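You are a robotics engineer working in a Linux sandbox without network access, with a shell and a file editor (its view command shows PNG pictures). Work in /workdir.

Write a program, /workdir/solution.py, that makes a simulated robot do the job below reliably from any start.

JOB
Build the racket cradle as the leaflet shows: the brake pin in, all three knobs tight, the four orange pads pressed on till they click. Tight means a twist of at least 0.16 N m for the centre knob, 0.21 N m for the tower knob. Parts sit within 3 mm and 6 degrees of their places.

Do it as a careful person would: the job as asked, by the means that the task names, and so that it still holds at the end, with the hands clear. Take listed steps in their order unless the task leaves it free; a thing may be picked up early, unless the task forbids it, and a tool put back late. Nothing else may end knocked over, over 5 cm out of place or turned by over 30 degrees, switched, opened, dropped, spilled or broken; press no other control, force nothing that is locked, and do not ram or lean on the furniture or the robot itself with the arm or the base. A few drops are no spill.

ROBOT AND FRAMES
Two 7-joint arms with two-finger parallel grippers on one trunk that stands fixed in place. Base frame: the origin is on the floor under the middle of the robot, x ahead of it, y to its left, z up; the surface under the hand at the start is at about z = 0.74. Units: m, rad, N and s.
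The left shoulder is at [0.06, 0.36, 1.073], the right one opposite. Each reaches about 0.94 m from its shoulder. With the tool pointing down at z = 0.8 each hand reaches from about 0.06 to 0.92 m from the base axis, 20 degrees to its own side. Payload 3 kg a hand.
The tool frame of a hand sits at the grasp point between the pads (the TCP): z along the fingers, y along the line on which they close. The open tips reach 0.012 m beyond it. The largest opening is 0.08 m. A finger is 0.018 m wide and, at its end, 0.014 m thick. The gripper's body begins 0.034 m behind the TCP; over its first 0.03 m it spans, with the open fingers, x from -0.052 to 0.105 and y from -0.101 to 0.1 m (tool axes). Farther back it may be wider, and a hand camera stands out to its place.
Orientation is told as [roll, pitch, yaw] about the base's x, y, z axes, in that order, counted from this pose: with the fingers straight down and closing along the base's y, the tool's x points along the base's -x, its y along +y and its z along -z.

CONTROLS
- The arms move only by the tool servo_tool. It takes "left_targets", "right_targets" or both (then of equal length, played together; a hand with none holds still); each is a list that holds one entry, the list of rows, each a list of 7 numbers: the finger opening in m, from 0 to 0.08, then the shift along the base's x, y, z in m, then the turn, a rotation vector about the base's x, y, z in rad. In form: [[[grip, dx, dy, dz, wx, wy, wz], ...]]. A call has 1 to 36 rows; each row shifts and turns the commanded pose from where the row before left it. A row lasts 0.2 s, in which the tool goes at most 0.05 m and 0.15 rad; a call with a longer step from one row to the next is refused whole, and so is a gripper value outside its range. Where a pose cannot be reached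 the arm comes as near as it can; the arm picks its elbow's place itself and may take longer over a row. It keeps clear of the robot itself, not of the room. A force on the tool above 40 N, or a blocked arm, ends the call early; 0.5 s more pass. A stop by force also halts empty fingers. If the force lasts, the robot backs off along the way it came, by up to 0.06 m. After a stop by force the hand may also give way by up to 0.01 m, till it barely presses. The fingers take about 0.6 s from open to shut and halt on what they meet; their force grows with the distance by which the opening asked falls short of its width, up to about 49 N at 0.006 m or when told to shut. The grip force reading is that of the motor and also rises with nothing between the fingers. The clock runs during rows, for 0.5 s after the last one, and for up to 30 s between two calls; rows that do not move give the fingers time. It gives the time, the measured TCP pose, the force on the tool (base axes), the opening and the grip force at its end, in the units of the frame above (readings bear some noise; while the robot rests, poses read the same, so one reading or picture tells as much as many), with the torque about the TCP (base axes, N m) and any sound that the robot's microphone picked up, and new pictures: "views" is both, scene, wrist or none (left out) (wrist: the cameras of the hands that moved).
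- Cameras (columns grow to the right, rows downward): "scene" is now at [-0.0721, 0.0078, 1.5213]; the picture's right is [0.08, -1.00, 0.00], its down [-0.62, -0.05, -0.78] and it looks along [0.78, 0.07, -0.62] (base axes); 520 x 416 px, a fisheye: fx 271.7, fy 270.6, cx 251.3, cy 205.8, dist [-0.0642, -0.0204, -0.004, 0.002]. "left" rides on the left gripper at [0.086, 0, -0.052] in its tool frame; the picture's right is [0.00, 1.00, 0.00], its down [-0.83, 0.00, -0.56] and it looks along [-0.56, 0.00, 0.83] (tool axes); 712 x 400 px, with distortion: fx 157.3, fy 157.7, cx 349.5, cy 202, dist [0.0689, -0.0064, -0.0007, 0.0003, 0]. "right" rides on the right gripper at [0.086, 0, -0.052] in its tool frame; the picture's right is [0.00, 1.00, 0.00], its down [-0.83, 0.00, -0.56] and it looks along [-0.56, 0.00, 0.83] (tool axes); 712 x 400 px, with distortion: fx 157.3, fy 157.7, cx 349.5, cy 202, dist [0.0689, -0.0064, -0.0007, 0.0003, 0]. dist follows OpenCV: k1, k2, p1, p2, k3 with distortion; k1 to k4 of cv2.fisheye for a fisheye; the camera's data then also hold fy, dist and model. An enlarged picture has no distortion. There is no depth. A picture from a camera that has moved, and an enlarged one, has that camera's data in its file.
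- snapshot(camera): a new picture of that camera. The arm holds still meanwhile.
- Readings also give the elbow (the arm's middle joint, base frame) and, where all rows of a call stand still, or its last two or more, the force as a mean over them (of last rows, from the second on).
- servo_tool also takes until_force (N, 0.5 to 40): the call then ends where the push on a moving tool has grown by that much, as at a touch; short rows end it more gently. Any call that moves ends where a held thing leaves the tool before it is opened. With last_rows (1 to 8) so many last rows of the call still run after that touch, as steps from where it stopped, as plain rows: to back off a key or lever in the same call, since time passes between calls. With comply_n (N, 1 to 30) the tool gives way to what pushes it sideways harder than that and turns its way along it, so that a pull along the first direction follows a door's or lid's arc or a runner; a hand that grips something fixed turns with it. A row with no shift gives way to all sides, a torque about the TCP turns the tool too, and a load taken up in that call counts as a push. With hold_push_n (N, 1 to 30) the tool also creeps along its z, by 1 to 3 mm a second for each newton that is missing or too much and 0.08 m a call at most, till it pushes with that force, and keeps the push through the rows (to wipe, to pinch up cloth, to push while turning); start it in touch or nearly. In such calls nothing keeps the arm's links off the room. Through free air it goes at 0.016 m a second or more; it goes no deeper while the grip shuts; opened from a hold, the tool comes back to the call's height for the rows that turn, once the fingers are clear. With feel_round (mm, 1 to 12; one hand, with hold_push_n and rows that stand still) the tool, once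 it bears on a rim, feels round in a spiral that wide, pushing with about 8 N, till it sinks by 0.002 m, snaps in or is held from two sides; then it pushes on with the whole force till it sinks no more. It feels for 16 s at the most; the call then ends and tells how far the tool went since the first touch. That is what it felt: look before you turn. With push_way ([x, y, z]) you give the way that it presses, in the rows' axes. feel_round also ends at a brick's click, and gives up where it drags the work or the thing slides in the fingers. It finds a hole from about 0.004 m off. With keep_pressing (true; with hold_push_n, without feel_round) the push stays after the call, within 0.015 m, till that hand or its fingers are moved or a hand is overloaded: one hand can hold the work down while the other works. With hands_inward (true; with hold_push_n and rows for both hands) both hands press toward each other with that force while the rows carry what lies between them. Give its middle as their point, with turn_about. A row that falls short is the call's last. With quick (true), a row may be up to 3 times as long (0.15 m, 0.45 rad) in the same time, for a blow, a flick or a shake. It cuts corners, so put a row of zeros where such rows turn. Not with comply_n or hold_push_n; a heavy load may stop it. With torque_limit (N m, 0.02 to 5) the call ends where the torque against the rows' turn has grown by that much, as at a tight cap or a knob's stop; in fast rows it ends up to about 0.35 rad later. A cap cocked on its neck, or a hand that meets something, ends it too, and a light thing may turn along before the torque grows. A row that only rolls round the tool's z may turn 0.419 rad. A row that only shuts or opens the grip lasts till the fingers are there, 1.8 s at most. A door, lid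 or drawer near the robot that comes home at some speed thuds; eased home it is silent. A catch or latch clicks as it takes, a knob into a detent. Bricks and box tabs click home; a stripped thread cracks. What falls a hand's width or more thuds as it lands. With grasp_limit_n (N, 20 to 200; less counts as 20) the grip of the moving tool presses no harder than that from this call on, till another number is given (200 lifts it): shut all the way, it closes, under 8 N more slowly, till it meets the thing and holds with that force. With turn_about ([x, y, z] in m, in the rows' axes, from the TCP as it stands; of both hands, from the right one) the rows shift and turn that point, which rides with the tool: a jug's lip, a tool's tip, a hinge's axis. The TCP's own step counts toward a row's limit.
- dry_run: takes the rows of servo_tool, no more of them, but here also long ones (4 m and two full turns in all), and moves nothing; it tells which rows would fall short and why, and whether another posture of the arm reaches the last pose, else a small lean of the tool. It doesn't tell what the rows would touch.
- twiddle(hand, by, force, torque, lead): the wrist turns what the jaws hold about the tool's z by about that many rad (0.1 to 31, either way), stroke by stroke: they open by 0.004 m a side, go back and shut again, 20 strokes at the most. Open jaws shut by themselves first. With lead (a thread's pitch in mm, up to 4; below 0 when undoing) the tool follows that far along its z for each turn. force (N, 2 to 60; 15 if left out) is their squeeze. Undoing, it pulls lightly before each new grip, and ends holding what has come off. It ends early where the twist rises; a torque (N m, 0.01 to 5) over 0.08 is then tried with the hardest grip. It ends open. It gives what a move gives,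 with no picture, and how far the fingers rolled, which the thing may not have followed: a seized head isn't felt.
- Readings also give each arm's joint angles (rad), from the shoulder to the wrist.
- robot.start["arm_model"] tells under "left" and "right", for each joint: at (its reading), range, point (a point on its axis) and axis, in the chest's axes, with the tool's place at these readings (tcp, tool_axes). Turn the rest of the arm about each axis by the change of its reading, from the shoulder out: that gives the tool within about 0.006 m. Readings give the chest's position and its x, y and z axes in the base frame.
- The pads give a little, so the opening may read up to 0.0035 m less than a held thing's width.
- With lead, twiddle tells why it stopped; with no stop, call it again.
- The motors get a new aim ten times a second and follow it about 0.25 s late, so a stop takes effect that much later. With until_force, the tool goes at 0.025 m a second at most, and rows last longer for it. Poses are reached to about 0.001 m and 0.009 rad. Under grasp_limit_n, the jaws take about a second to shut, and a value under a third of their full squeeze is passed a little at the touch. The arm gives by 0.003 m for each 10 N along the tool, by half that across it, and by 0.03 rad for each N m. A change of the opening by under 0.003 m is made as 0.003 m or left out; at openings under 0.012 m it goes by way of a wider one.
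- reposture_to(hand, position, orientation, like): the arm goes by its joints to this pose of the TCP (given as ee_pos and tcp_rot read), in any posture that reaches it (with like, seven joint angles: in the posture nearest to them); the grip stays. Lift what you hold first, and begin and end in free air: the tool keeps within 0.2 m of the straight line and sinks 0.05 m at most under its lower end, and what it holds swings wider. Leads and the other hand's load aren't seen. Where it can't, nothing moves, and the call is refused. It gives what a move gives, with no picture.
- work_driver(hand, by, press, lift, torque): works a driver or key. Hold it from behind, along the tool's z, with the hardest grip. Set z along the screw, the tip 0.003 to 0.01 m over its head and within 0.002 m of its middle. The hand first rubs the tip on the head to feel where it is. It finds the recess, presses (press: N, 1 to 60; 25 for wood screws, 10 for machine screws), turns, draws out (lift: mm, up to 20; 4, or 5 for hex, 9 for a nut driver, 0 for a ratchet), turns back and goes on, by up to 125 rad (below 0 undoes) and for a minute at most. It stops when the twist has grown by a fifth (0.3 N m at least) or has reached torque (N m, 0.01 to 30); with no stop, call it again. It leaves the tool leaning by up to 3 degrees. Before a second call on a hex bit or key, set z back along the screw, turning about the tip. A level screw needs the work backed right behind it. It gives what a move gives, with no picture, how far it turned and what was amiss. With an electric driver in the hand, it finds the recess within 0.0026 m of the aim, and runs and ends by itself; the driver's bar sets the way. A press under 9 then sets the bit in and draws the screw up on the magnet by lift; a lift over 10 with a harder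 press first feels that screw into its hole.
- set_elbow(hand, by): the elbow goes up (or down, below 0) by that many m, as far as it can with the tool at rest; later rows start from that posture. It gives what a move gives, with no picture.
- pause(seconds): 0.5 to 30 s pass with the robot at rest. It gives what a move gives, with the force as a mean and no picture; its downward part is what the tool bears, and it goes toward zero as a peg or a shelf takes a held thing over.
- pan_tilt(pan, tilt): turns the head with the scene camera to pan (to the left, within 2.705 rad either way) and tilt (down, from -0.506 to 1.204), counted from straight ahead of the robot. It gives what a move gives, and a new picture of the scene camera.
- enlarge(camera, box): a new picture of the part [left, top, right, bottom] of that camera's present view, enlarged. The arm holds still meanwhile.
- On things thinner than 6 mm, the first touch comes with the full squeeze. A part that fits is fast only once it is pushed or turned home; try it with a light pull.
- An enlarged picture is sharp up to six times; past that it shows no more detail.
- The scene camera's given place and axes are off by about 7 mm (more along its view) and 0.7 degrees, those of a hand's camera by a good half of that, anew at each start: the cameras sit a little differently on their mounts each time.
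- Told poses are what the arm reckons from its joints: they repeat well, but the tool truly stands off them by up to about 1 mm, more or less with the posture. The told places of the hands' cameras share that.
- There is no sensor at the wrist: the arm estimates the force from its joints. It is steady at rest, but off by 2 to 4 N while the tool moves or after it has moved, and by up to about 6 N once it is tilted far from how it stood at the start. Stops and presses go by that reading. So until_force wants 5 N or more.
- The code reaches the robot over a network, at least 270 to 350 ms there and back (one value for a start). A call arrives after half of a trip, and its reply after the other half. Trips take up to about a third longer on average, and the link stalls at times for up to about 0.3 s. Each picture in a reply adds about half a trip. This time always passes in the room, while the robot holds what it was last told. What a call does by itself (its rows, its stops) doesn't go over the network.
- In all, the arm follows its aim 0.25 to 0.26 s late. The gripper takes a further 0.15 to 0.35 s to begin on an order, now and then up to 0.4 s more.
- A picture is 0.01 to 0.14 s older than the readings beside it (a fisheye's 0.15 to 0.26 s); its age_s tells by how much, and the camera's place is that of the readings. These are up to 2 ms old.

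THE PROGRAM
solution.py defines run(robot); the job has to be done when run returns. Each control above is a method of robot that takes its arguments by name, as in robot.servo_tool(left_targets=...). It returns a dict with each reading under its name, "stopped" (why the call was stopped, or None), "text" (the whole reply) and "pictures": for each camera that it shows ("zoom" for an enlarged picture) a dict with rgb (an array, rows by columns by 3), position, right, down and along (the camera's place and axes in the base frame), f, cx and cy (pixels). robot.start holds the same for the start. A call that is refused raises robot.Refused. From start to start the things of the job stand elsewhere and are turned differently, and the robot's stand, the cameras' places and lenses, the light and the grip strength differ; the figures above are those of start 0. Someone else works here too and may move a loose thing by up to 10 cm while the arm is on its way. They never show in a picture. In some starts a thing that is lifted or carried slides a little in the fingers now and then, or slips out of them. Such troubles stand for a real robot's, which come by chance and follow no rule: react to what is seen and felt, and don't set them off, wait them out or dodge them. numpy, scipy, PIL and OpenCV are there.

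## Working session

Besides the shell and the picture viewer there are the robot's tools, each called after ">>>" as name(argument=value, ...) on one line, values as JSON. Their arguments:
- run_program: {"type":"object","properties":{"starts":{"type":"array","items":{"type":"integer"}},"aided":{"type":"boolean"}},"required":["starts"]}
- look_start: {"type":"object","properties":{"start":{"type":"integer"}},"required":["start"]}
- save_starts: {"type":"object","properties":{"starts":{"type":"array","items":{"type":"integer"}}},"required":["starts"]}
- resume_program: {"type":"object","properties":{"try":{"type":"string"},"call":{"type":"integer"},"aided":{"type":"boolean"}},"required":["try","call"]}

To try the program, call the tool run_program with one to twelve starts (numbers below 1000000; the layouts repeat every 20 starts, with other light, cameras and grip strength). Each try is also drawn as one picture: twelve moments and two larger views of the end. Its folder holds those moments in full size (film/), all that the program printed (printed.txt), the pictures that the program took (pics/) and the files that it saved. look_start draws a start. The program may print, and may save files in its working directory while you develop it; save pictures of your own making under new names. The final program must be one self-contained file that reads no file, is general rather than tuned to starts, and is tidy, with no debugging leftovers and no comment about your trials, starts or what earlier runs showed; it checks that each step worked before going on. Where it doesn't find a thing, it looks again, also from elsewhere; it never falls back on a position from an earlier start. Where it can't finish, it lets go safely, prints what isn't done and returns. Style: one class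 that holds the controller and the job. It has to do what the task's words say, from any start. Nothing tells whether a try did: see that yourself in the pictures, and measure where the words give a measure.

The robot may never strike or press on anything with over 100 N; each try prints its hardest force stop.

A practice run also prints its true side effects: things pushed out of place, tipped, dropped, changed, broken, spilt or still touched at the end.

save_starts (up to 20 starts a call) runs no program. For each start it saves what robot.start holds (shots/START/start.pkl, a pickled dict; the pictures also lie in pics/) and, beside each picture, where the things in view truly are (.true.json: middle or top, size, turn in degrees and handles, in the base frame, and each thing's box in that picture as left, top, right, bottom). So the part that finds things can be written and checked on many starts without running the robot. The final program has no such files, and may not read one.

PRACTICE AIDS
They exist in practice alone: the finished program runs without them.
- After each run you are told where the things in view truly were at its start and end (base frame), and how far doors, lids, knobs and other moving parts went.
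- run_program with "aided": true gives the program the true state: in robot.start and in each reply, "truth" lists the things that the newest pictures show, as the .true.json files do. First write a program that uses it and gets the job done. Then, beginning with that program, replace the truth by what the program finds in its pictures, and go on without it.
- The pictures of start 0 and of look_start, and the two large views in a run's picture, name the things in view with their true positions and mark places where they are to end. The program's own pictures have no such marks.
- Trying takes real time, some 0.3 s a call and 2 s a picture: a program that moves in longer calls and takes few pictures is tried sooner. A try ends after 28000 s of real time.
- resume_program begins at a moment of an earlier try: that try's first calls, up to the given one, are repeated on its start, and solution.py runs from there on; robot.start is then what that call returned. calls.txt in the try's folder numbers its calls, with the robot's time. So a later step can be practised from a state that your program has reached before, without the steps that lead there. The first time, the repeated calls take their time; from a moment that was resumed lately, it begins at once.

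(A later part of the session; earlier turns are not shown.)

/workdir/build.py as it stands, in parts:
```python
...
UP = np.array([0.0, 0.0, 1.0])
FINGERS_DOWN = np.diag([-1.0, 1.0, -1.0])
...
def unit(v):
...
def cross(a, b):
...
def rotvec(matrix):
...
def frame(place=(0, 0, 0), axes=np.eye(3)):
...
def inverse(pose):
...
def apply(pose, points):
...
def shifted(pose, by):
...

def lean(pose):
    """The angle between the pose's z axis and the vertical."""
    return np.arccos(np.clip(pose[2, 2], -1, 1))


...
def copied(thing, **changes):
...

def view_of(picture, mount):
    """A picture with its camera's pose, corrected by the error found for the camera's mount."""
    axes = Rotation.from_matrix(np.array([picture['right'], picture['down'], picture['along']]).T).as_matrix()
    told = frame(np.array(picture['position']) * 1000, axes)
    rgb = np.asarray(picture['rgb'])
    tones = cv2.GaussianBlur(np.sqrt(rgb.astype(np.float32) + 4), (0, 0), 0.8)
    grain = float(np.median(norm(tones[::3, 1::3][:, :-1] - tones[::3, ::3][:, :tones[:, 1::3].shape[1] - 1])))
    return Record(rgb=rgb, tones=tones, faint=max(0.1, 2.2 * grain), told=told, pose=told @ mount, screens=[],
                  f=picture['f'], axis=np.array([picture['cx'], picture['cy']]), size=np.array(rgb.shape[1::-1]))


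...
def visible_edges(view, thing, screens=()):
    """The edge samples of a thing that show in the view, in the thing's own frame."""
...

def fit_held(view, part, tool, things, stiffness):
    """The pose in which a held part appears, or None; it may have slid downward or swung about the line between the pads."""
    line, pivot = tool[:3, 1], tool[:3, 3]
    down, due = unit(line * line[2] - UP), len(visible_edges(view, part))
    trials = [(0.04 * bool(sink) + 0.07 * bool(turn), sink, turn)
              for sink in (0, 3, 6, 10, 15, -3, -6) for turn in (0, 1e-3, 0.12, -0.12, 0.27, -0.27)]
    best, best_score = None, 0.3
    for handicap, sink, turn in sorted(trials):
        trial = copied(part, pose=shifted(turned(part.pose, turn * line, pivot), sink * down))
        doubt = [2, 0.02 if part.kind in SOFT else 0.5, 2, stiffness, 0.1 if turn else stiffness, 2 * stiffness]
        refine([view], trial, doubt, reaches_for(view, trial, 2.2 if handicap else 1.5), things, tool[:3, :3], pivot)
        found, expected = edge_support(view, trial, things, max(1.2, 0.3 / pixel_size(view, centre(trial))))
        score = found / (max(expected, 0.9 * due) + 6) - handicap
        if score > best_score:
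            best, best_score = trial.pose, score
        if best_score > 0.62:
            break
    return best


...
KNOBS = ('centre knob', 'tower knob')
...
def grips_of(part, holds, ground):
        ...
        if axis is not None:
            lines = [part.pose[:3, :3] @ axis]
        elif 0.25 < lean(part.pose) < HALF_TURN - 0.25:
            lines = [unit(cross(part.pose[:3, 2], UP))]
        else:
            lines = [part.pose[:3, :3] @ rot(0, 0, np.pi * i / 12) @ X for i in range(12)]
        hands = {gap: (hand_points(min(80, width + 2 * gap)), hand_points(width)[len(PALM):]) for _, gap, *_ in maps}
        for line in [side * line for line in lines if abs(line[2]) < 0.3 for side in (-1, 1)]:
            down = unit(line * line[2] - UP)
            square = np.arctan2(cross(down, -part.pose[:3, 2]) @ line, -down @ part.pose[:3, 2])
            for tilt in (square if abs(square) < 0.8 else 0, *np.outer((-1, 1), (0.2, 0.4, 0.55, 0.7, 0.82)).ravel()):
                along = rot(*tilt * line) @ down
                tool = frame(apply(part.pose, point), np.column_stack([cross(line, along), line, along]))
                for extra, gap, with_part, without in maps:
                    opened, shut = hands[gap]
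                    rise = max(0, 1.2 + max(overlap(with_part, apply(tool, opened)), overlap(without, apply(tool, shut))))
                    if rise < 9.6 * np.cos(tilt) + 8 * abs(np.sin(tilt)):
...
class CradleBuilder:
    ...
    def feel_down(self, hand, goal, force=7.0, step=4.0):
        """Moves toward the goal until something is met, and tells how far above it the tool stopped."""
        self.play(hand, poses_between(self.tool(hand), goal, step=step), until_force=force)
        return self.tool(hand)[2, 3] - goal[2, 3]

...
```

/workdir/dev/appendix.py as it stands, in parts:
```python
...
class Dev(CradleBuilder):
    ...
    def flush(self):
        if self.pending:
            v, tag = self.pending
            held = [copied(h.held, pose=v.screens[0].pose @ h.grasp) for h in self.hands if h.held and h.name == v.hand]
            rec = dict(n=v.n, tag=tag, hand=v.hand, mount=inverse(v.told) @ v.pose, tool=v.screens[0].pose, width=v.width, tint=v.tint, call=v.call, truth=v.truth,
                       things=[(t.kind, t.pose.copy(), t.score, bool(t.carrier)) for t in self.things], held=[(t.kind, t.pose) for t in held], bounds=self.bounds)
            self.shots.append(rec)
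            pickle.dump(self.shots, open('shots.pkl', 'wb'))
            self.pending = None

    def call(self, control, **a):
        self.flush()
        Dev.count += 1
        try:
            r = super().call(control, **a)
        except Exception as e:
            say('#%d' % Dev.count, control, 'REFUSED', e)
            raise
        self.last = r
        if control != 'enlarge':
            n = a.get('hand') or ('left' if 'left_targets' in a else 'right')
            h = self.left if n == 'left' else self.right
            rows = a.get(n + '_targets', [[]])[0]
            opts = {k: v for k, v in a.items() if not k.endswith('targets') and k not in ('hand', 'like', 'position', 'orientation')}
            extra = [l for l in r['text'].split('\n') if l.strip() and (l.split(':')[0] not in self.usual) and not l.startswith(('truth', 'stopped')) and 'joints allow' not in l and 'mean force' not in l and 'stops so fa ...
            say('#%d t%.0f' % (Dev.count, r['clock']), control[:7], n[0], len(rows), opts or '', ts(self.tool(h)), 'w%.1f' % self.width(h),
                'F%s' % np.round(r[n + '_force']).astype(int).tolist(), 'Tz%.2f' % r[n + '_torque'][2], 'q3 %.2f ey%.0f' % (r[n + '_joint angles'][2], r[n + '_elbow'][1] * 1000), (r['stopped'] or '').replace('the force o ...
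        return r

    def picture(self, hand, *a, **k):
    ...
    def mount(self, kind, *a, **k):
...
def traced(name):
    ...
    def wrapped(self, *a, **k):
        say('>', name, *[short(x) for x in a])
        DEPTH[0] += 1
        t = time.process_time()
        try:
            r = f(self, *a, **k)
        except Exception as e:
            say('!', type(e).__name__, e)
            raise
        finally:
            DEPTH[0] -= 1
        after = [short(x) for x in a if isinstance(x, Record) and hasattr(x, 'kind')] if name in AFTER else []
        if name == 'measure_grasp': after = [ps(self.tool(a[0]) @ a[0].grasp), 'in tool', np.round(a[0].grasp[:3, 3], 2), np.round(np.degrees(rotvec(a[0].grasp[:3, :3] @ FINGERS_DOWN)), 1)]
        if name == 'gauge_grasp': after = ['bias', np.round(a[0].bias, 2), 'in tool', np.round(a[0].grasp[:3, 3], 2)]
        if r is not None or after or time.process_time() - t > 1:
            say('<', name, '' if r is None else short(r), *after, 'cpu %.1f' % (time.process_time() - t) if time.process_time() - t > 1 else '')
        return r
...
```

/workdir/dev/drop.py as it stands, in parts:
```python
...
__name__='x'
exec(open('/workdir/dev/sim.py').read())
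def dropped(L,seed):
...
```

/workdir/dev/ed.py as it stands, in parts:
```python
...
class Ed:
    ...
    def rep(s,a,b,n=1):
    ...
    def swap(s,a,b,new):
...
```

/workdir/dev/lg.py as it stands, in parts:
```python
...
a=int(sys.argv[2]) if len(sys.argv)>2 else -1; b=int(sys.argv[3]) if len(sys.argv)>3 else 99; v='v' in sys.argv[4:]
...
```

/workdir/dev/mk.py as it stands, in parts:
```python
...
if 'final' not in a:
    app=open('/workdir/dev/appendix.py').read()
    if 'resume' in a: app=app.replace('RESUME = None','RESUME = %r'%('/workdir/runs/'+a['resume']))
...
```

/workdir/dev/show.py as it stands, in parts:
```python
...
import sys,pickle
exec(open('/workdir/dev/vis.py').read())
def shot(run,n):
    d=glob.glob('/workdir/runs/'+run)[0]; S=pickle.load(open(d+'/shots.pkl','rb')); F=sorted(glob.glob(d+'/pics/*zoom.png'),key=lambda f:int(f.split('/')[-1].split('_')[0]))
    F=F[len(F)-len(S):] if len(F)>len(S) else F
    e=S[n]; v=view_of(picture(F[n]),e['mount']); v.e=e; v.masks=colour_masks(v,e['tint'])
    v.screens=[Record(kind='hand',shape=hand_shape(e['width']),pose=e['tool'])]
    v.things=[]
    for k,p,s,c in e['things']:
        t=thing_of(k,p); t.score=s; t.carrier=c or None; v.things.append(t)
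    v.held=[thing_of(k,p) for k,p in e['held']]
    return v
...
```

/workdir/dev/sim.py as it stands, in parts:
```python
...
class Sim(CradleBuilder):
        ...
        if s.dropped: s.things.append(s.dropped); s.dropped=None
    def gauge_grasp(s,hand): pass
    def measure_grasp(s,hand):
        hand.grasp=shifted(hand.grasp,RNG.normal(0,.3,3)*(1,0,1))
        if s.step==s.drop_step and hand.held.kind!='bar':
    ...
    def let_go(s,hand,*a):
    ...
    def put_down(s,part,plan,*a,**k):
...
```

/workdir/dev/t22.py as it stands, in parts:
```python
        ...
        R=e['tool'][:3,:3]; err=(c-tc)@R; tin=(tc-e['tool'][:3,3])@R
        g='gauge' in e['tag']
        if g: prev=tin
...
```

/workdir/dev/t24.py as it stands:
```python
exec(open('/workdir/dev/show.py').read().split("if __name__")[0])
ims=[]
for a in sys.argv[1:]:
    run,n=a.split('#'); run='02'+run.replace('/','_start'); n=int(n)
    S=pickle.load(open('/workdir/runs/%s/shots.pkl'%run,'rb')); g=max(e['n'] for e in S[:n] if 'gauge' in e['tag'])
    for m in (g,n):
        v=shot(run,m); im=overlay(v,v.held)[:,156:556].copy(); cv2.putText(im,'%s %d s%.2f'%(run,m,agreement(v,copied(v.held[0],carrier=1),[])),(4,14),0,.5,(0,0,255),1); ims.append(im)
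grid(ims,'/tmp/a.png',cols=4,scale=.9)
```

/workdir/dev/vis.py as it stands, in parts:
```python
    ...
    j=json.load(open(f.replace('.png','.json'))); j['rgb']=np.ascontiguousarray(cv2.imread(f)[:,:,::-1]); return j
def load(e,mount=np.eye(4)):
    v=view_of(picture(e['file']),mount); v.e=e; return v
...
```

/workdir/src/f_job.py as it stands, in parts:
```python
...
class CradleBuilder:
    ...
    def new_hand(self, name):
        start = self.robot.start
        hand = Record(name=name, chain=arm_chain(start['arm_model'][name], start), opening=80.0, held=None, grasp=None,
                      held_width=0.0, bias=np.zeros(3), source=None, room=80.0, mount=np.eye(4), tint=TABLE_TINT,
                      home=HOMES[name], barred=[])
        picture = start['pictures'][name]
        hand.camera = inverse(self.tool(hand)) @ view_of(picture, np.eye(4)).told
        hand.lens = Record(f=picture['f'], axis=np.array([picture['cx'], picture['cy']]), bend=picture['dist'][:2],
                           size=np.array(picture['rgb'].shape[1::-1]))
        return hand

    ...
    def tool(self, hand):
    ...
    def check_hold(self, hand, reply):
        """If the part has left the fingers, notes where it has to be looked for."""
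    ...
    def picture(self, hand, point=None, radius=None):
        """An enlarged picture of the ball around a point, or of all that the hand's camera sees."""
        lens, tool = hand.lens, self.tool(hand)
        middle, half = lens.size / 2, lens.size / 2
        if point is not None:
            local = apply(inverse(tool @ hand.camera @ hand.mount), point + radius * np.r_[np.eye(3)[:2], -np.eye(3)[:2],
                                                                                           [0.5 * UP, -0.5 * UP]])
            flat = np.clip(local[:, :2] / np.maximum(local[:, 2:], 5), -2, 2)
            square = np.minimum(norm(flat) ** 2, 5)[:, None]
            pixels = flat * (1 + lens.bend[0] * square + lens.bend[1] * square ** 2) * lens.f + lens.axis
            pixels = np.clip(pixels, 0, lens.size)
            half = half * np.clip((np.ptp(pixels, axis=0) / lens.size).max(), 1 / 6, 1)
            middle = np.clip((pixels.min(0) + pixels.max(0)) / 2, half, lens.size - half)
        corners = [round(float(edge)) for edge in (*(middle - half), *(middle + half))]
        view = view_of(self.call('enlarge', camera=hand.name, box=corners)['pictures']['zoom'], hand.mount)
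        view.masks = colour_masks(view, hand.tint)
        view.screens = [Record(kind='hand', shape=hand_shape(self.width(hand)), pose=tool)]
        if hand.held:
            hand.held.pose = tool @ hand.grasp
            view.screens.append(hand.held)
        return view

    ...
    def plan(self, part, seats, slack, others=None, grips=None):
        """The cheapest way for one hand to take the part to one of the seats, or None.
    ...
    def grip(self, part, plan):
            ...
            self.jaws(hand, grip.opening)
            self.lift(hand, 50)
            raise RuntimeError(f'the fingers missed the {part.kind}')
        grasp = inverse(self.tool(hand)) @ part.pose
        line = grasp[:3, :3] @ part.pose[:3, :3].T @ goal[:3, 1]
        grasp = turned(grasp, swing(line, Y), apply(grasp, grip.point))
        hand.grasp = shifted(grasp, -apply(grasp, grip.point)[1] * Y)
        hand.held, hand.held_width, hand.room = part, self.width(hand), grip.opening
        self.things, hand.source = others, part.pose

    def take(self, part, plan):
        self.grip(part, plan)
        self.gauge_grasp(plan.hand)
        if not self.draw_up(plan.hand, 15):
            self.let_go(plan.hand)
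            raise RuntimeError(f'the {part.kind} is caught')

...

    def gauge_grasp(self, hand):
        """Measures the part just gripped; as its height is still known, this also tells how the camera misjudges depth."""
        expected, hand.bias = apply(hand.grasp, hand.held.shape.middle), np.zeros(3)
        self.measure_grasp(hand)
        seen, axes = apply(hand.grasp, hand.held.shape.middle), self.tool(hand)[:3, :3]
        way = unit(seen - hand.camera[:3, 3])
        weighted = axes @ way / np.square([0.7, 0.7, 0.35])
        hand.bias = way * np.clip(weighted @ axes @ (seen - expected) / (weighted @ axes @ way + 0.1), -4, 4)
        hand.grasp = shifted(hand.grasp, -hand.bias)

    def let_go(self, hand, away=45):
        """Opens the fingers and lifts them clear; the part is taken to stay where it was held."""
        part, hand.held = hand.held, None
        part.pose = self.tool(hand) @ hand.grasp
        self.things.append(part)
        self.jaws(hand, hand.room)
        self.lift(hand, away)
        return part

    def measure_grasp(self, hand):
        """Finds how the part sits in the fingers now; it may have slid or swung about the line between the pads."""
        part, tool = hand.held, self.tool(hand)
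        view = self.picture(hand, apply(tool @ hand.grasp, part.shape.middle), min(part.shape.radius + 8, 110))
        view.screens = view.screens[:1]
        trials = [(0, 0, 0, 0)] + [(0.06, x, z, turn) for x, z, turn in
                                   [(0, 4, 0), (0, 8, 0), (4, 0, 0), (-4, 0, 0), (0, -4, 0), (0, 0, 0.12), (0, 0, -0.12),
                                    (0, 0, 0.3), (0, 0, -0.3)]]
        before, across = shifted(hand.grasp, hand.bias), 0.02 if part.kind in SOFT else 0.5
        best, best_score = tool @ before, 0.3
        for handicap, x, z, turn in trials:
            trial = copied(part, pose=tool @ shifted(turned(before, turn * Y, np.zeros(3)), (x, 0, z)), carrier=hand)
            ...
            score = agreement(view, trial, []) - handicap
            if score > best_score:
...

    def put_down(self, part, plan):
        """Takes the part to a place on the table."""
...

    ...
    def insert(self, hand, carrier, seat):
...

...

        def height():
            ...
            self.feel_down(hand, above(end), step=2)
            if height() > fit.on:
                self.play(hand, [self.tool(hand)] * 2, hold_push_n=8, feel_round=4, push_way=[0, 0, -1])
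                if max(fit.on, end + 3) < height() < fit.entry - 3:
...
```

```bash
cd /workdir; export OMP_NUM_THREADS=1 OPENBLAS_NUM_THREADS=1; python - <<'EOF'
exec(open('/workdir/dev/ed.py').read())
with Ed('d_finding') as e:
    e.rep("def fit_held(view, part, tool, things, stiffness):","def fit_held(view, part, tool, things):")
    e.rep('''    down, due = unit(line * line[2] - UP), len(visible_edges(view, part))
''','''    down, due = downward(line), len(visible_edges(view, part))
''')
    e.rep("2, stiffness, 0.1 if turn else stiffness, 2 * stiffness]","2, 0.003, 0.1 if turn else 0.003, 0.006]")
with Ed('a_geometry') as e:
    e.rep('''def lean(''','''def downward(line):
    """The direction square to a line that points down the most."""
    return unit(line * line[2] - UP)


def lean(''')
with Ed('e_reach') as e:
    e.rep("down = unit(line * line[2] - UP)","down = downward(line)")
with Ed('c_edges') as e:
    e.swap('def view_of(picture, mount):','    rgb = np.asarray','''def view_of(picture, told, mount):
    """A picture with its camera's told pose, corrected by the error found for the camera's mount."""
''')
with Ed('f_job') as e:
    e.swap("    def gauge_grasp(self, hand):","    def let_go(self, hand","")
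    e.swap("    def measure_grasp(self, hand):","    def put_down(self, part, plan):",'''    def measure_grasp(self, hand, doubt=(0.3, 0.7, 4)):
        """Finds how the part sits in the fingers now; doubt tells how far it may have moved: level, between the pads, down.

        The picture is sure of the part's direction, but hardly of its distance: that follows mostly from the doubts.
        """
        part = hand.held
        view = self.picture(hand, apply(self.tool(hand) @ hand.grasp, part.shape.middle), min(part.shape.radius + 8, 110))
        view.screens, tool = view.screens[:1], self.tool(hand)
        pose = fit_held(view, copied(part, pose=tool @ shifted(hand.grasp, hand.bias)), tool, self.things)
        if pose is not None:
            seen, down = inverse(tool) @ pose, downward(tool[:3, 1]) @ tool[:3, :3]
            way = unit(apply(seen, part.shape.middle) - hand.camera[:3, 3])
            axes = np.array([cross(Y, down), Y, down]) / np.array(doubt)[:, None]
            slope, miss = axes @ way, axes @ (seen @ inverse(hand.grasp))[:3, 3]
            hand.bias = way * np.clip((slope @ miss + 0.1 * way @ hand.bias) / (slope @ slope + 0.1), -5, 5)
            hand.grasp = shifted(seen, -hand.bias)

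''')
    e.rep("        self.gauge_grasp(plan.hand)\n","        self.measure_grasp(plan.hand, (0.7, 0.7, 0.35))\n")
    e.rep("        self.things, hand.source = others, part.pose\n","        self.things, hand.source, hand.bias = others, part.pose, np.zeros(3)\n")
    e.rep('''        hand.camera = inverse(self.tool(hand)) @ view_of(picture, np.eye(4)).told
''','''        axes = Rotation.from_matrix(np.transpose([picture['right'], picture['down'], picture['along']])).as_matrix()
        hand.camera = inverse(self.tool(hand)) @ frame(np.array(picture['position']) * 1000, axes)
''')
    e.rep('''        """An enlarged picture of the ball around a point, or of all that the hand's camera sees."""
''','''        """An enlarged picture of the ball around a point, or of all that the hand's camera sees, once the arm is at rest."""
        self.check_hold(hand, self.call('pause', seconds=0.5))
''')
    e.rep('''        view = view_of(self.call('enlarge', camera=hand.name, box=corners)['pictures']['zoom'], hand.mount)
''','''        view = view_of(self.call('enlarge', camera=hand.name, box=corners)['pictures']['zoom'], tool @ hand.camera, hand.mount)
''')
    e.rep("            if height() > fit.on:\n","            if height() > (fit.short + 3 if hand.held.kind in KNOBS else fit.on):\n")
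with Ed('dev/vis.py') as e:
    e.rep("def load(e,","_view_of=view_of\ndef view_of(p,m,m2=None):\n    if m2 is not None: return _view_of(p,m,m2)\n    return _view_of(p,frame(np.array(p['position'])*1000,Rotation.from_matrix(np.array([p['right'],p['down'],p['along']]).T).as_matrix()),m)\ndef load(e,")
with Ed('dev/show.py') as e:
    e.rep("v=view_of(picture(F[n]),e['mount']);","v=view_of(picture(F[n]),e['told'],e['mount']) if 'told' in e else view_of(picture(F[n]),e['mount']);")
with Ed('dev/appendix.py') as e:
    e.rep("rec = dict(n=v.n,","rec = dict(told=v.told, n=v.n,")
    e.rep("        if control != 'enlarge':","        if control not in ('enlarge', 'pause'):")
    e.rep("np.round(np.degrees(rotvec(a[0].grasp[:3, :3] @ FINGERS_DOWN)), 1)]","np.round(np.degrees(rotvec(a[0].grasp[:3, :3] @ FINGERS_DOWN)), 1), 'bias', np.round(a[0].bias, 1)]")
with Ed('dev/sim.py') as e:
    e.rep("    def gauge_grasp(s,hand): pass\n    def measure_grasp(s,hand):\n","    def measure_grasp(s,hand,gauge=None):\n        if gauge: return\n")
EOF
sed -i "s/g='gauge' in e\['tag'\]/g='take' in e['tag']/" dev/t22.py; sed -i "s/'gauge' in e\['tag'\]/('take' in e['tag'])/" dev/t24.py; grep -n "def check_hold" -A9 src/f_job.py | head -12; for r in 029_start20 029_start24 029_start25; do grep -v "^The\|^calls" runs/$r/printed.txt | uniq -c; done;  python dev/lg.py 029_start20 2 2 | cut -c1-170 | grep -v "^< from\|^> find_cr\|^< track" | sed -n '35,100p'
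```

```text
116:    def check_hold(self, hand, reply):
117-        """If the part has left the fingers, notes where it has to be looked for."""
118-        if hand.held and (self.width(hand) < hand.held_width - 6 or 'left the tool' in (reply['stopped'] or '')):
119-            part, hand.held = hand.held, None
120-            self.last_seen[part.kind].append(self.tool(hand)[:3, 3])
121-            self.jaws(hand, hand.room)
122-            raise RuntimeError(f'the {part.kind} slipped out of the fingers')
123-
124-    # Ways through the room
125-
      1 pin: the pin is not on its seat; trying again
      1 pin: the pin does not go on; trying again
      1 pad: the pad is not on its seat; trying again
      1 centre knob: the fingers missed the centre knob; trying again
      1 centre knob: the centre knob is not where it was; trying again
      1 tower knob: the tower knob is not on its seat; trying again
      7 tower knob: the tower knob is not where it was; trying again
      1 Broke off: the tower knob could not be put on.
      1 Not done: tower knob, pad, pad, pad, pad.
      1 bar: the bar slipped out of the fingers; trying again
      1 tower knob: the right arm finds no way; trying again
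! RuntimeError the pin is not on its seat
> recover
> overlook [384.7, 163.2, 792.9] [-70, 0, 340] [pin]
> stopover pin(357.6 93.4 797.0|y-13.2 l180.0) s0.70 fn
< stopover plan[right c2.48 take(357.6 93.4 773.8|y46.8 s22.9) w8 o22 early0.0 seat(386.2 -8.0 763.9|y-111.2 l105.5)] cpu 3.3
> put_down pin(357.6 93.4 797.0|y-13.2 l180.0) s0.70 plan[right c2.48 take(357.6 93.4 773.8|y46.8 s22.9) w8 o22 early0.0 seat(386.2 -8.0 763.9|y-111.2 l105.5)]
#155 t320 r 9 {uf: 7.0} (357.3 95.0 783.4|y46.8 s22.6) w21.7 F[-2, 0, 0] Tz0.06
#156 t322 r 4 {uf: 7.0} (357.6 95.4 774.4|y46.6 s23.1) w21.7 F[-1, 0, 0] Tz0.22
#157 t323 r 1 {'grasp_limit_n': 200} (357.5 95.4 774.2|y46.7 s23.0) w8.0 F[-1, 0, 0] Tz0.22
TRUE pin (357, 94, 769) y148 t179
< measure_grasp  (356.9 95.4 797.4|y-14.1 l179.5) in tool [ -8.67   0.33 -21.51] [-143.4  -84.3   29.7]
< gauge_grasp  bias [ 0.32 -0.   -0.22] in tool [ -8.98   0.34 -21.29]
#159 t325 r 5 {uf: 14} (357.6 96.2 789.6|y46.7 s23.1) w8.0 F[-1, 0, 0] Tz-0.09
TRUE pin (362, 5, 787) y63 t106
< measure_grasp  (386.0 -7.7 796.0|y-109.1 l108.6) in tool [ -7.06   0.42 -21.73] [-145.1  -84.5   25.5]
#164 t335 r 5 {uf: 7.0} (366.8 2.0 764.5|y-29.9 s54.4) w8.0 F[-1, -2, 0] Tz-0.18
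#165 t336 r 5 {uf: 6} (367.5 2.6 759.0|y-29.8 s54.3) w8.0 F[1, -2, -2] Tz-0.01
< rearrange  cpu 3.7
TRUE pin (367, 1, 748) y58 t82
< notice  cpu 1.0
#176 t360 l 10 {uf: 7.0} (353.0 9.3 763.9|y-29.6 s0.2) w31.5 F[0, -1, 0] Tz-0.07
#177 t362 l 5 {uf: 7.0} (352.1 10.7 752.8|y-30.1 s0.2) w31.5 F[0, -2, 0] Tz-0.06
#178 t364 l 1 {'grasp_limit_n': 200} (352.1 10.6 752.9|y-30.1 s0.2) w16.3 F[0, -2, 0] Tz-0.07
TRUE pin (368, 2, 748) y58 t82
< measure_grasp  (394.3 -13.7 742.5|y-120.8 l80.8) in tool [-48.71   0.08  10.33] [-66.5 -59.9  77.7]
< gauge_grasp  bias [-1.06  0.01  0.57] in tool [-47.65   0.07   9.76]
#180 t366 l 5 {uf: 14} (352.2 10.1 767.8|y-30.1 s0.2) w16.3 F[1, -1, 1] Tz-0.05
TRUE pin (334, 151, 871) y-31 t1
TRUE pin (384, 170, 852) y-31 t2
< measure_grasp  (384.9 168.0 822.1|y160.1 l0.8) in tool [-48.31   0.77   7.97] [-67.1 -60.4  77.5]
#187 t378 l 4 {uf: 7.0} (383.9 168.7 855.2|y-104.0 s81.6) w16.3 F[1, -2, 3] Tz0.15
#188 t380 l 22 {uf: 7.0} (383.5 169.0 847.3|y-103.9 s81.6) w16.3 F[0, -3, 7] Tz0.02 stopped in row 7 (left hand): TOUCH
#189 t398 l 2 {'hold_push_n': 8, 'feel_round': 4, 'push_way': [0, 0, -1]} (384.4 169.8 846.7|y-104.4 s82.1) w16.3 F[-2, 1, 12] Tz0.00  the left tool went since the first 
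#190 t399 l 17 {uf: 10} (384.4 169.5 847.2|y-103.9 s82.5) w16.3 F[0, -2, 7] Tz0.04 stopped in row 3 (left hand): TOUCH
#191 t401 l 5 {uf: 14} (384.3 169.5 861.0|y-103.9 s81.9) w16.3 F[0, 0, 3] Tz0.02
TRUE ring (436, 152, 784) y-74 t0; bar (436, 152, 839) y-30 t0; pin (333, 152, 872) y-31 t2
TRUE pin (385, 170, 853) y-31 t2
< measure_grasp  (385.1 168.7 822.9|y160.3 l0.8) in tool [-48.     0.68   7.91] [-67.6 -61.   77.3]
#197 t408 l 4 {uf: 7.0} (383.9 167.7 854.9|y-103.8 s82.2) w16.3 F[-1, -1, 3] Tz-0.03
#198 t411 l 22 {uf: 7.0} (383.9 167.6 847.2|y-103.8 s82.3) w16.3 F[0, -1, 6] Tz-0.08 stopped in row 7 (left hand): TOUCH
#199 t428 l 2 {'hold_push_n': 8, 'feel_round': 4, 'push_way': [0, 0, -1]} (384.5 168.3 846.5|y-103.4 s82.6) w16.3 F[-1, -1, 12] Tz0.13  the left tool went since the first
#200 t430 l 17 {uf: 10} (384.7 168.2 847.0|y-103.5 s82.5) w16.3 F[1, -1, 7] Tz0.17 stopped in row 3 (left hand): TOUCH
#201 t432 l 5 {uf: 14} (384.3 168.1 860.9|y-103.5 s82.4) w16.3 F[1, -2, 3] Tz0.22
TRUE bar (436, 153, 839) y-27 t0; pin (333, 151, 872) y-31 t1; ring (436, 153, 784) y-73 t0
TRUE pin (385, 170, 853) y-31 t1
< measure_grasp  (385.0 168.4 822.5|y160.4 l0.4) in tool [-48.04   0.82   7.14] [-67.9 -61.2  77.2]
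#207 t439 l 4 {uf: 7.0} (383.2 168.9 854.6|y-103.7 s83.0) w16.3 F[-1, -2, 3] Tz0.04
#208 t442 l 22 {uf: 7.0} (383.2 168.7 847.2|y-103.7 s83.0) w16.3 F[0, -1, 6] Tz0.07 stopped in row 7 (left hand): TOUCH
#209 t459 l 2 {'hold_push_n': 8, 'feel_round': 4, 'push_way': [0, 0, -1]} (384.1 168.9 846.3|y-103.5 s83.1) w16.3 F[-2, -1, 13] Tz0.03  the left tool went since the first
#210 t461 l 17 {uf: 10} (384.4 168.7 846.8|y-103.3 s83.4) w16.3 F[0, -2, 8] Tz-0.02 stopped in row 3 (left hand): TOUCH
#211 t462 l 5 {uf: 14} (383.8 168.1 860.9|y-103.8 s83.1) w16.3 F[0, -1, 5] Tz-0.09
TRUE ring (436, 152, 784) y-72 t0; pin (333, 152, 871) y-31 t1; bar (437, 152, 839) y-25 t0
TRUE pin (384, 171, 854) y-31 t2
< measure_grasp  (384.6 169.6 823.5|y160.4 l0.5) in tool [-47.69   0.72   7.36] [-68.1 -61.5  77.2]
#217 t470 l 3 {uf: 7.0} (383.5 167.6 854.3|y-103.5 s82.9) w16.3 F[0, -2, 4] Tz0.04
#218 t472 l 21 {uf: 7.0} (383.4 167.7 846.9|y-103.6 s82.9) w16.3 F[0, -3, 8] Tz0.09 stopped in row 6 (left hand): TOUCH
#219 t485 l 2 {'hold_push_n': 8, 'feel_round': 4, 'push_way': [0, 0, -1]} (384.4 172.6 833.8|y-103.8 s83.0) w16.3 F[-1, -2, 6] Tz0.09 stopped in row 2 (left hand): it san
#220 t487 l 11 {uf: 10} (384.3 172.5 833.8|y-103.8 s83.0) w16.3 F[0, -1, 5] Tz0.06 stopped in row 3 (left hand): TOUCH
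#221 t490 l 10 {uf: 14} (384.1 172.7 861.0|y-103.8 s83.0) w16.3 F[1, -1, 3] Tz0.06
! RuntimeError the pin does not go on
> recover
#224 t497 l 7 {uf: 7.0} (352.6 8.5 758.9|y-29.7 s2.9) w16.3 F[0, -2, 1] Tz-0.08
#225 t499 l 4 {uf: 6} (352.5 9.4 753.4|y-29.7 s2.9) w16.3 F[0, -1, 0] Tz-0.11
TRUE ring (435, 152, 784) y-69 t0; bar (436, 152, 839) y-22 t0; pin (370, 3, 748) y59 t82
#234 t516 l 9 {uf: 7.0} (355.5 12.1 763.3|y-32.5 s0.3) w32.3 F[0, 0, 2] Tz0.06
#235 t518 l 5 {uf: 7.0} (355.8 12.1 753.4|y-32.0 s0.3) w32.3 F[0, -2, 0] Tz0.06
```

```bash
cd /workdir; export OMP_NUM_THREADS=1 OPENBLAS_NUM_THREADS=1; f(){ n=$(grep -n "$2" runs/$1/log.txt | head -1 | cut -d: -f1); sed -n "$((n-$3)),$((n+$4))p" runs/$1/log.txt | grep -v "picture\|> track\|> measure\|> gauge\|> from_a" | sed 's/ q3 \S* ey\S*//; s/until_force/uf/; s/servo_t //; s/ | /|/g; s/yaw /y/g; s/slant /s/g; s/lean /l/g; s/^ *//' | cut -c1-$5; echo; }; f 029_start20 "the pad is not on" 62 0 150 | grep -v "< track\|^#.* l [0-9]*  (\|repostu"; f 029_start24 "fingers missed" 12 8 190 | grep -v "< track"; f 029_start25 "finds no way" 8 6 170
```

```text
> find_cradle right
#714 t1960 r 6  (449.4 193.1 962.8|y38.0 s17.3) w22.0 F[-1, -2, -1] Tz0.04  
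TRUE pad (448, 193, 960) y161 t18
< aim_at  cpu 2.0
#716 t1963 r 7  (489.2 36.2 945.8|y37.9 s1.8) w22.0 F[-1, 0, 0] Tz0.02  
TRUE pad (489, 35, 943) y163 t1
< measure_grasp  (489.6 36.3 929.6|y23.0 l1.7) in tool [ 0.12 -0.2  16.19] [ 0.8 -0.  14.9] 
#718 t1965 r 2  (489.7 34.2 936.9|y37.5 s0.9) w22.0 F[0, -2, -1] Tz0.14  
#719 t1967 r 3 {'uf': 7.0} (489.5 35.6 929.1|y37.8 s0.7) w22.0 F[0, 0, 0] Tz0.07  
#720 t1969 r 10 {'uf': 7.0} (489.8 34.2 922.2|y37.8 s0.7) w22.0 F[-1, -2, 2] Tz0.14 stopped in row 8 (right hand): TOUCH 
#721 t1987 r 2 {'hold_push_n': 8, 'feel_round': 4, 'push_way': [0, 0, -1]} (490.0 29.2 920.2|y38.2 s0.9) w22.0 F[0, 4, 7] Tz-0.10  the right tool went
#722 t1989 r 6 {'uf': 10} (489.9 27.5 918.9|y38.1 s0.6) w22.0 F[0, -2, -2] Tz0.09 stopped in row 5 (right hand): TOUCH 
> let_go right 20
#723 t1990 r 1  (489.1 26.4 919.5|y38.1 s0.9) w38.0 F[0, -1, -2] Tz0.02  heard: thud
#724 t1992 r 2  (488.8 26.4 939.1|y38.1 s0.9) w38.0 F[-1, 0, -1] Tz-0.14  
< let_go pad(489.9 27.4 902.7|y23.2 l0.3) s0.79 
< insert pad(489.9 27.4 902.7|y23.2 l0.3) s0.79 cpu 2.2
> secure pad(489.9 27.4 902.7|y23.2 l0.3) s0.79 (-66.4 -88.5 40.6|y0.0 l0.0)
> height_over pad(489.9 27.4 902.7|y23.2 l0.3) s0.79
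#725 t1993 r 1  (488.8 26.6 951.1|y38.1 s0.9) w38.0 F[0, 0, -1] Tz0.02  
#726 t1996 r 10  (523.6 144.8 983.2|y120.5 s0.3) w38.0 F[0, -1, 0] Tz0.08  
TRUE arm (313, 195, 879) y160 t0; pin (383, 170, 792) y-13 t0; pad (376, 265, 905) y-83 t0; pad (722, 192, 752) y-176 t90; bar (435, 152, 839) y-19 t0
#728 t1998 r 4  (388.9 83.2 982.0|y104.5 s0.1) w38.0 F[0, -2, 0] Tz-0.01  
#730 t2000 r 3  (502.7 41.5 982.9|y104.8 s0.3) w38.0 F[-2, 1, -1] Tz0.12  
< height_over  pad(491.6 26.1 902.6|y25.1 l0.2) s0.79 
> find_cradle right
#732 t2003 r 5  (395.5 220.0 964.4|y89.8 s17.1) w38.0 F[0, -1, -2] Tz0.04  
> height_over pad(497.5 29.4 902.6|y28.0 l0.2) s0.79
#734 t2006 r 5  (529.4 149.9 983.0|y120.3 s0.4) w38.0 F[1, 0, -2] Tz0.17  
#738 t2011 r 3  (512.0 44.6 983.1|y105.1 s0.3) w38.0 F[0, -1, -1] Tz-0.05  
< height_over  pad(498.0 28.9 902.5|y27.8 l0.3) s0.79 
! RuntimeError the pad is not on its seat

#112 t211 r 4  (677.1 -145.9 854.3|y60.1 s0.0) w31.5 F[-1, 1, 1] Tz-0.03  
< inspect centre knob(602.2 -189.5 748.1|y0.2 l0.5) s0.83 centre knob(602.1 -189.5 748.4|y45.2 l0.1) s0.83 
> take centre knob(602.2 -189.5 748.1|y0.2 l0.5) s0.83 plan[right c0.15 take(602.1 -189.5 761.5|y15.2 s0.5) w38 o52 early0.0 seat(441.1 172.5 807.0|y30.9 l0.0)]
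> grip centre knob(602.2 -189.5 748.1|y0.2 l0.5) s0.83 plan[right c0.15 take(602.1 -189.5 761.5|y15.2 s0.5) w38 o52 early0.0 seat(441.1 172.5 807.0|y30.9 l0.0)]
#114 t214 r 6  (601.3 -189.4 816.7|y15.1 s1.1) w51.5 F[1, 1, -1] Tz-0.04  
#116 t218 r 10 {'uf': 7.0} (603.0 -190.3 771.5|y15.1 s0.5) w51.5 F[0, 0, 1] Tz0.07  
#117 t219 r 5 {'uf': 7.0} (601.8 -189.4 761.7|y15.6 s0.4) w51.5 F[1, 2, 1] Tz0.05  
#118 t221 r 1 {'grasp_limit_n': 200} (601.8 -189.3 761.6|y15.6 s0.4) w0.0 F[0, 1, 1] Tz0.02  
#119 t222 r 1  (601.9 -189.3 761.5|y15.6 s0.4) w51.5 F[0, 1, 1] Tz0.04  
#120 t224 r 5  (601.7 -189.5 811.2|y15.6 s0.4) w51.5 F[0, 1, -2] Tz-0.06  
! RuntimeError the fingers missed the centre knob
! RuntimeError the fingers missed the centre knob
! RuntimeError the fingers missed the centre knob
> recover
> clear_site
> fetch centre knob base(441.1 172.5 740.0|y-149.1 l0.0) s0.82 (0.0 0.0 61.0|y0.0 l0.0)
> search centre knob
> inspect right centre knob(602.1 -189.7 748.1|y0.2 l0.5) s0.83
#121 t226 r 3  (676.6 -146.0 854.7|y-0.2 s0.2) w51.5 F[-1, 0, 0] Tz-0.05  

> insert right bar(425.5 145.1 788.9|y129.6 l0.2) s0.81 (160.0 -0.0 84.0|y-30.0 l0.0)
> aim_at right bar(425.5 145.1 788.9|y129.6 l0.2) s0.81 [323.6, 268.1, 890.4] (323.4 267.3 930.3|y54.4 s12.3)
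#378 t877 r 7  (363.8 -273.2 935.6|y15.8 s11.5) w31.2 F[0, 0, -1] Tz-0.29  
#379 t880 repostu r 0  (377.1 265.3 945.4|y54.3 s12.4) w31.2 F[1, 2, -3] Tz-0.01  
TRUE knob (378, 265, 939) y10 t1
< track True bar(424.7 145.8 788.9|y129.6 l0.2) s0.81 
! RuntimeError the right arm finds no way
> recover
#381 t886 r 22  (364.2 -273.4 933.4|y15.7 s12.5) w31.2 F[1, 0, 0] Tz-0.08  
#382 t888 r 6  (363.1 -273.4 804.6|y16.1 s12.1) w31.2 F[1, 0, 1] Tz0.01  
> set_down right (364.1 -272.3 748.0|y61.1 l0.0)
#383 t891 r 7 {'uf': 7.0} (363.8 -272.6 771.3|y15.7 s12.3) w31.2 F[2, 1, 0] Tz0.08  
#384 t893 r 7 {'uf': 6} (363.2 -272.1 763.0|y15.7 s12.3) w31.2 F[0, 0, 4] Tz-0.01 stopped in row 7 (right hand): TOUCH 
```

```bash
cd /workdir; ls; wc -l src/*.py
```

```text
build.py
dev
pics
runs
shots
solution.py
src
src_v023
src_v025
src_v027
src_v029
start0
   183 src/a_geometry.py
   128 src/b_models.py
   188 src/c_edges.py
   353 src/d_finding.py
   261 src/e_reach.py
  1120 src/f_job.py
  2233 total
```

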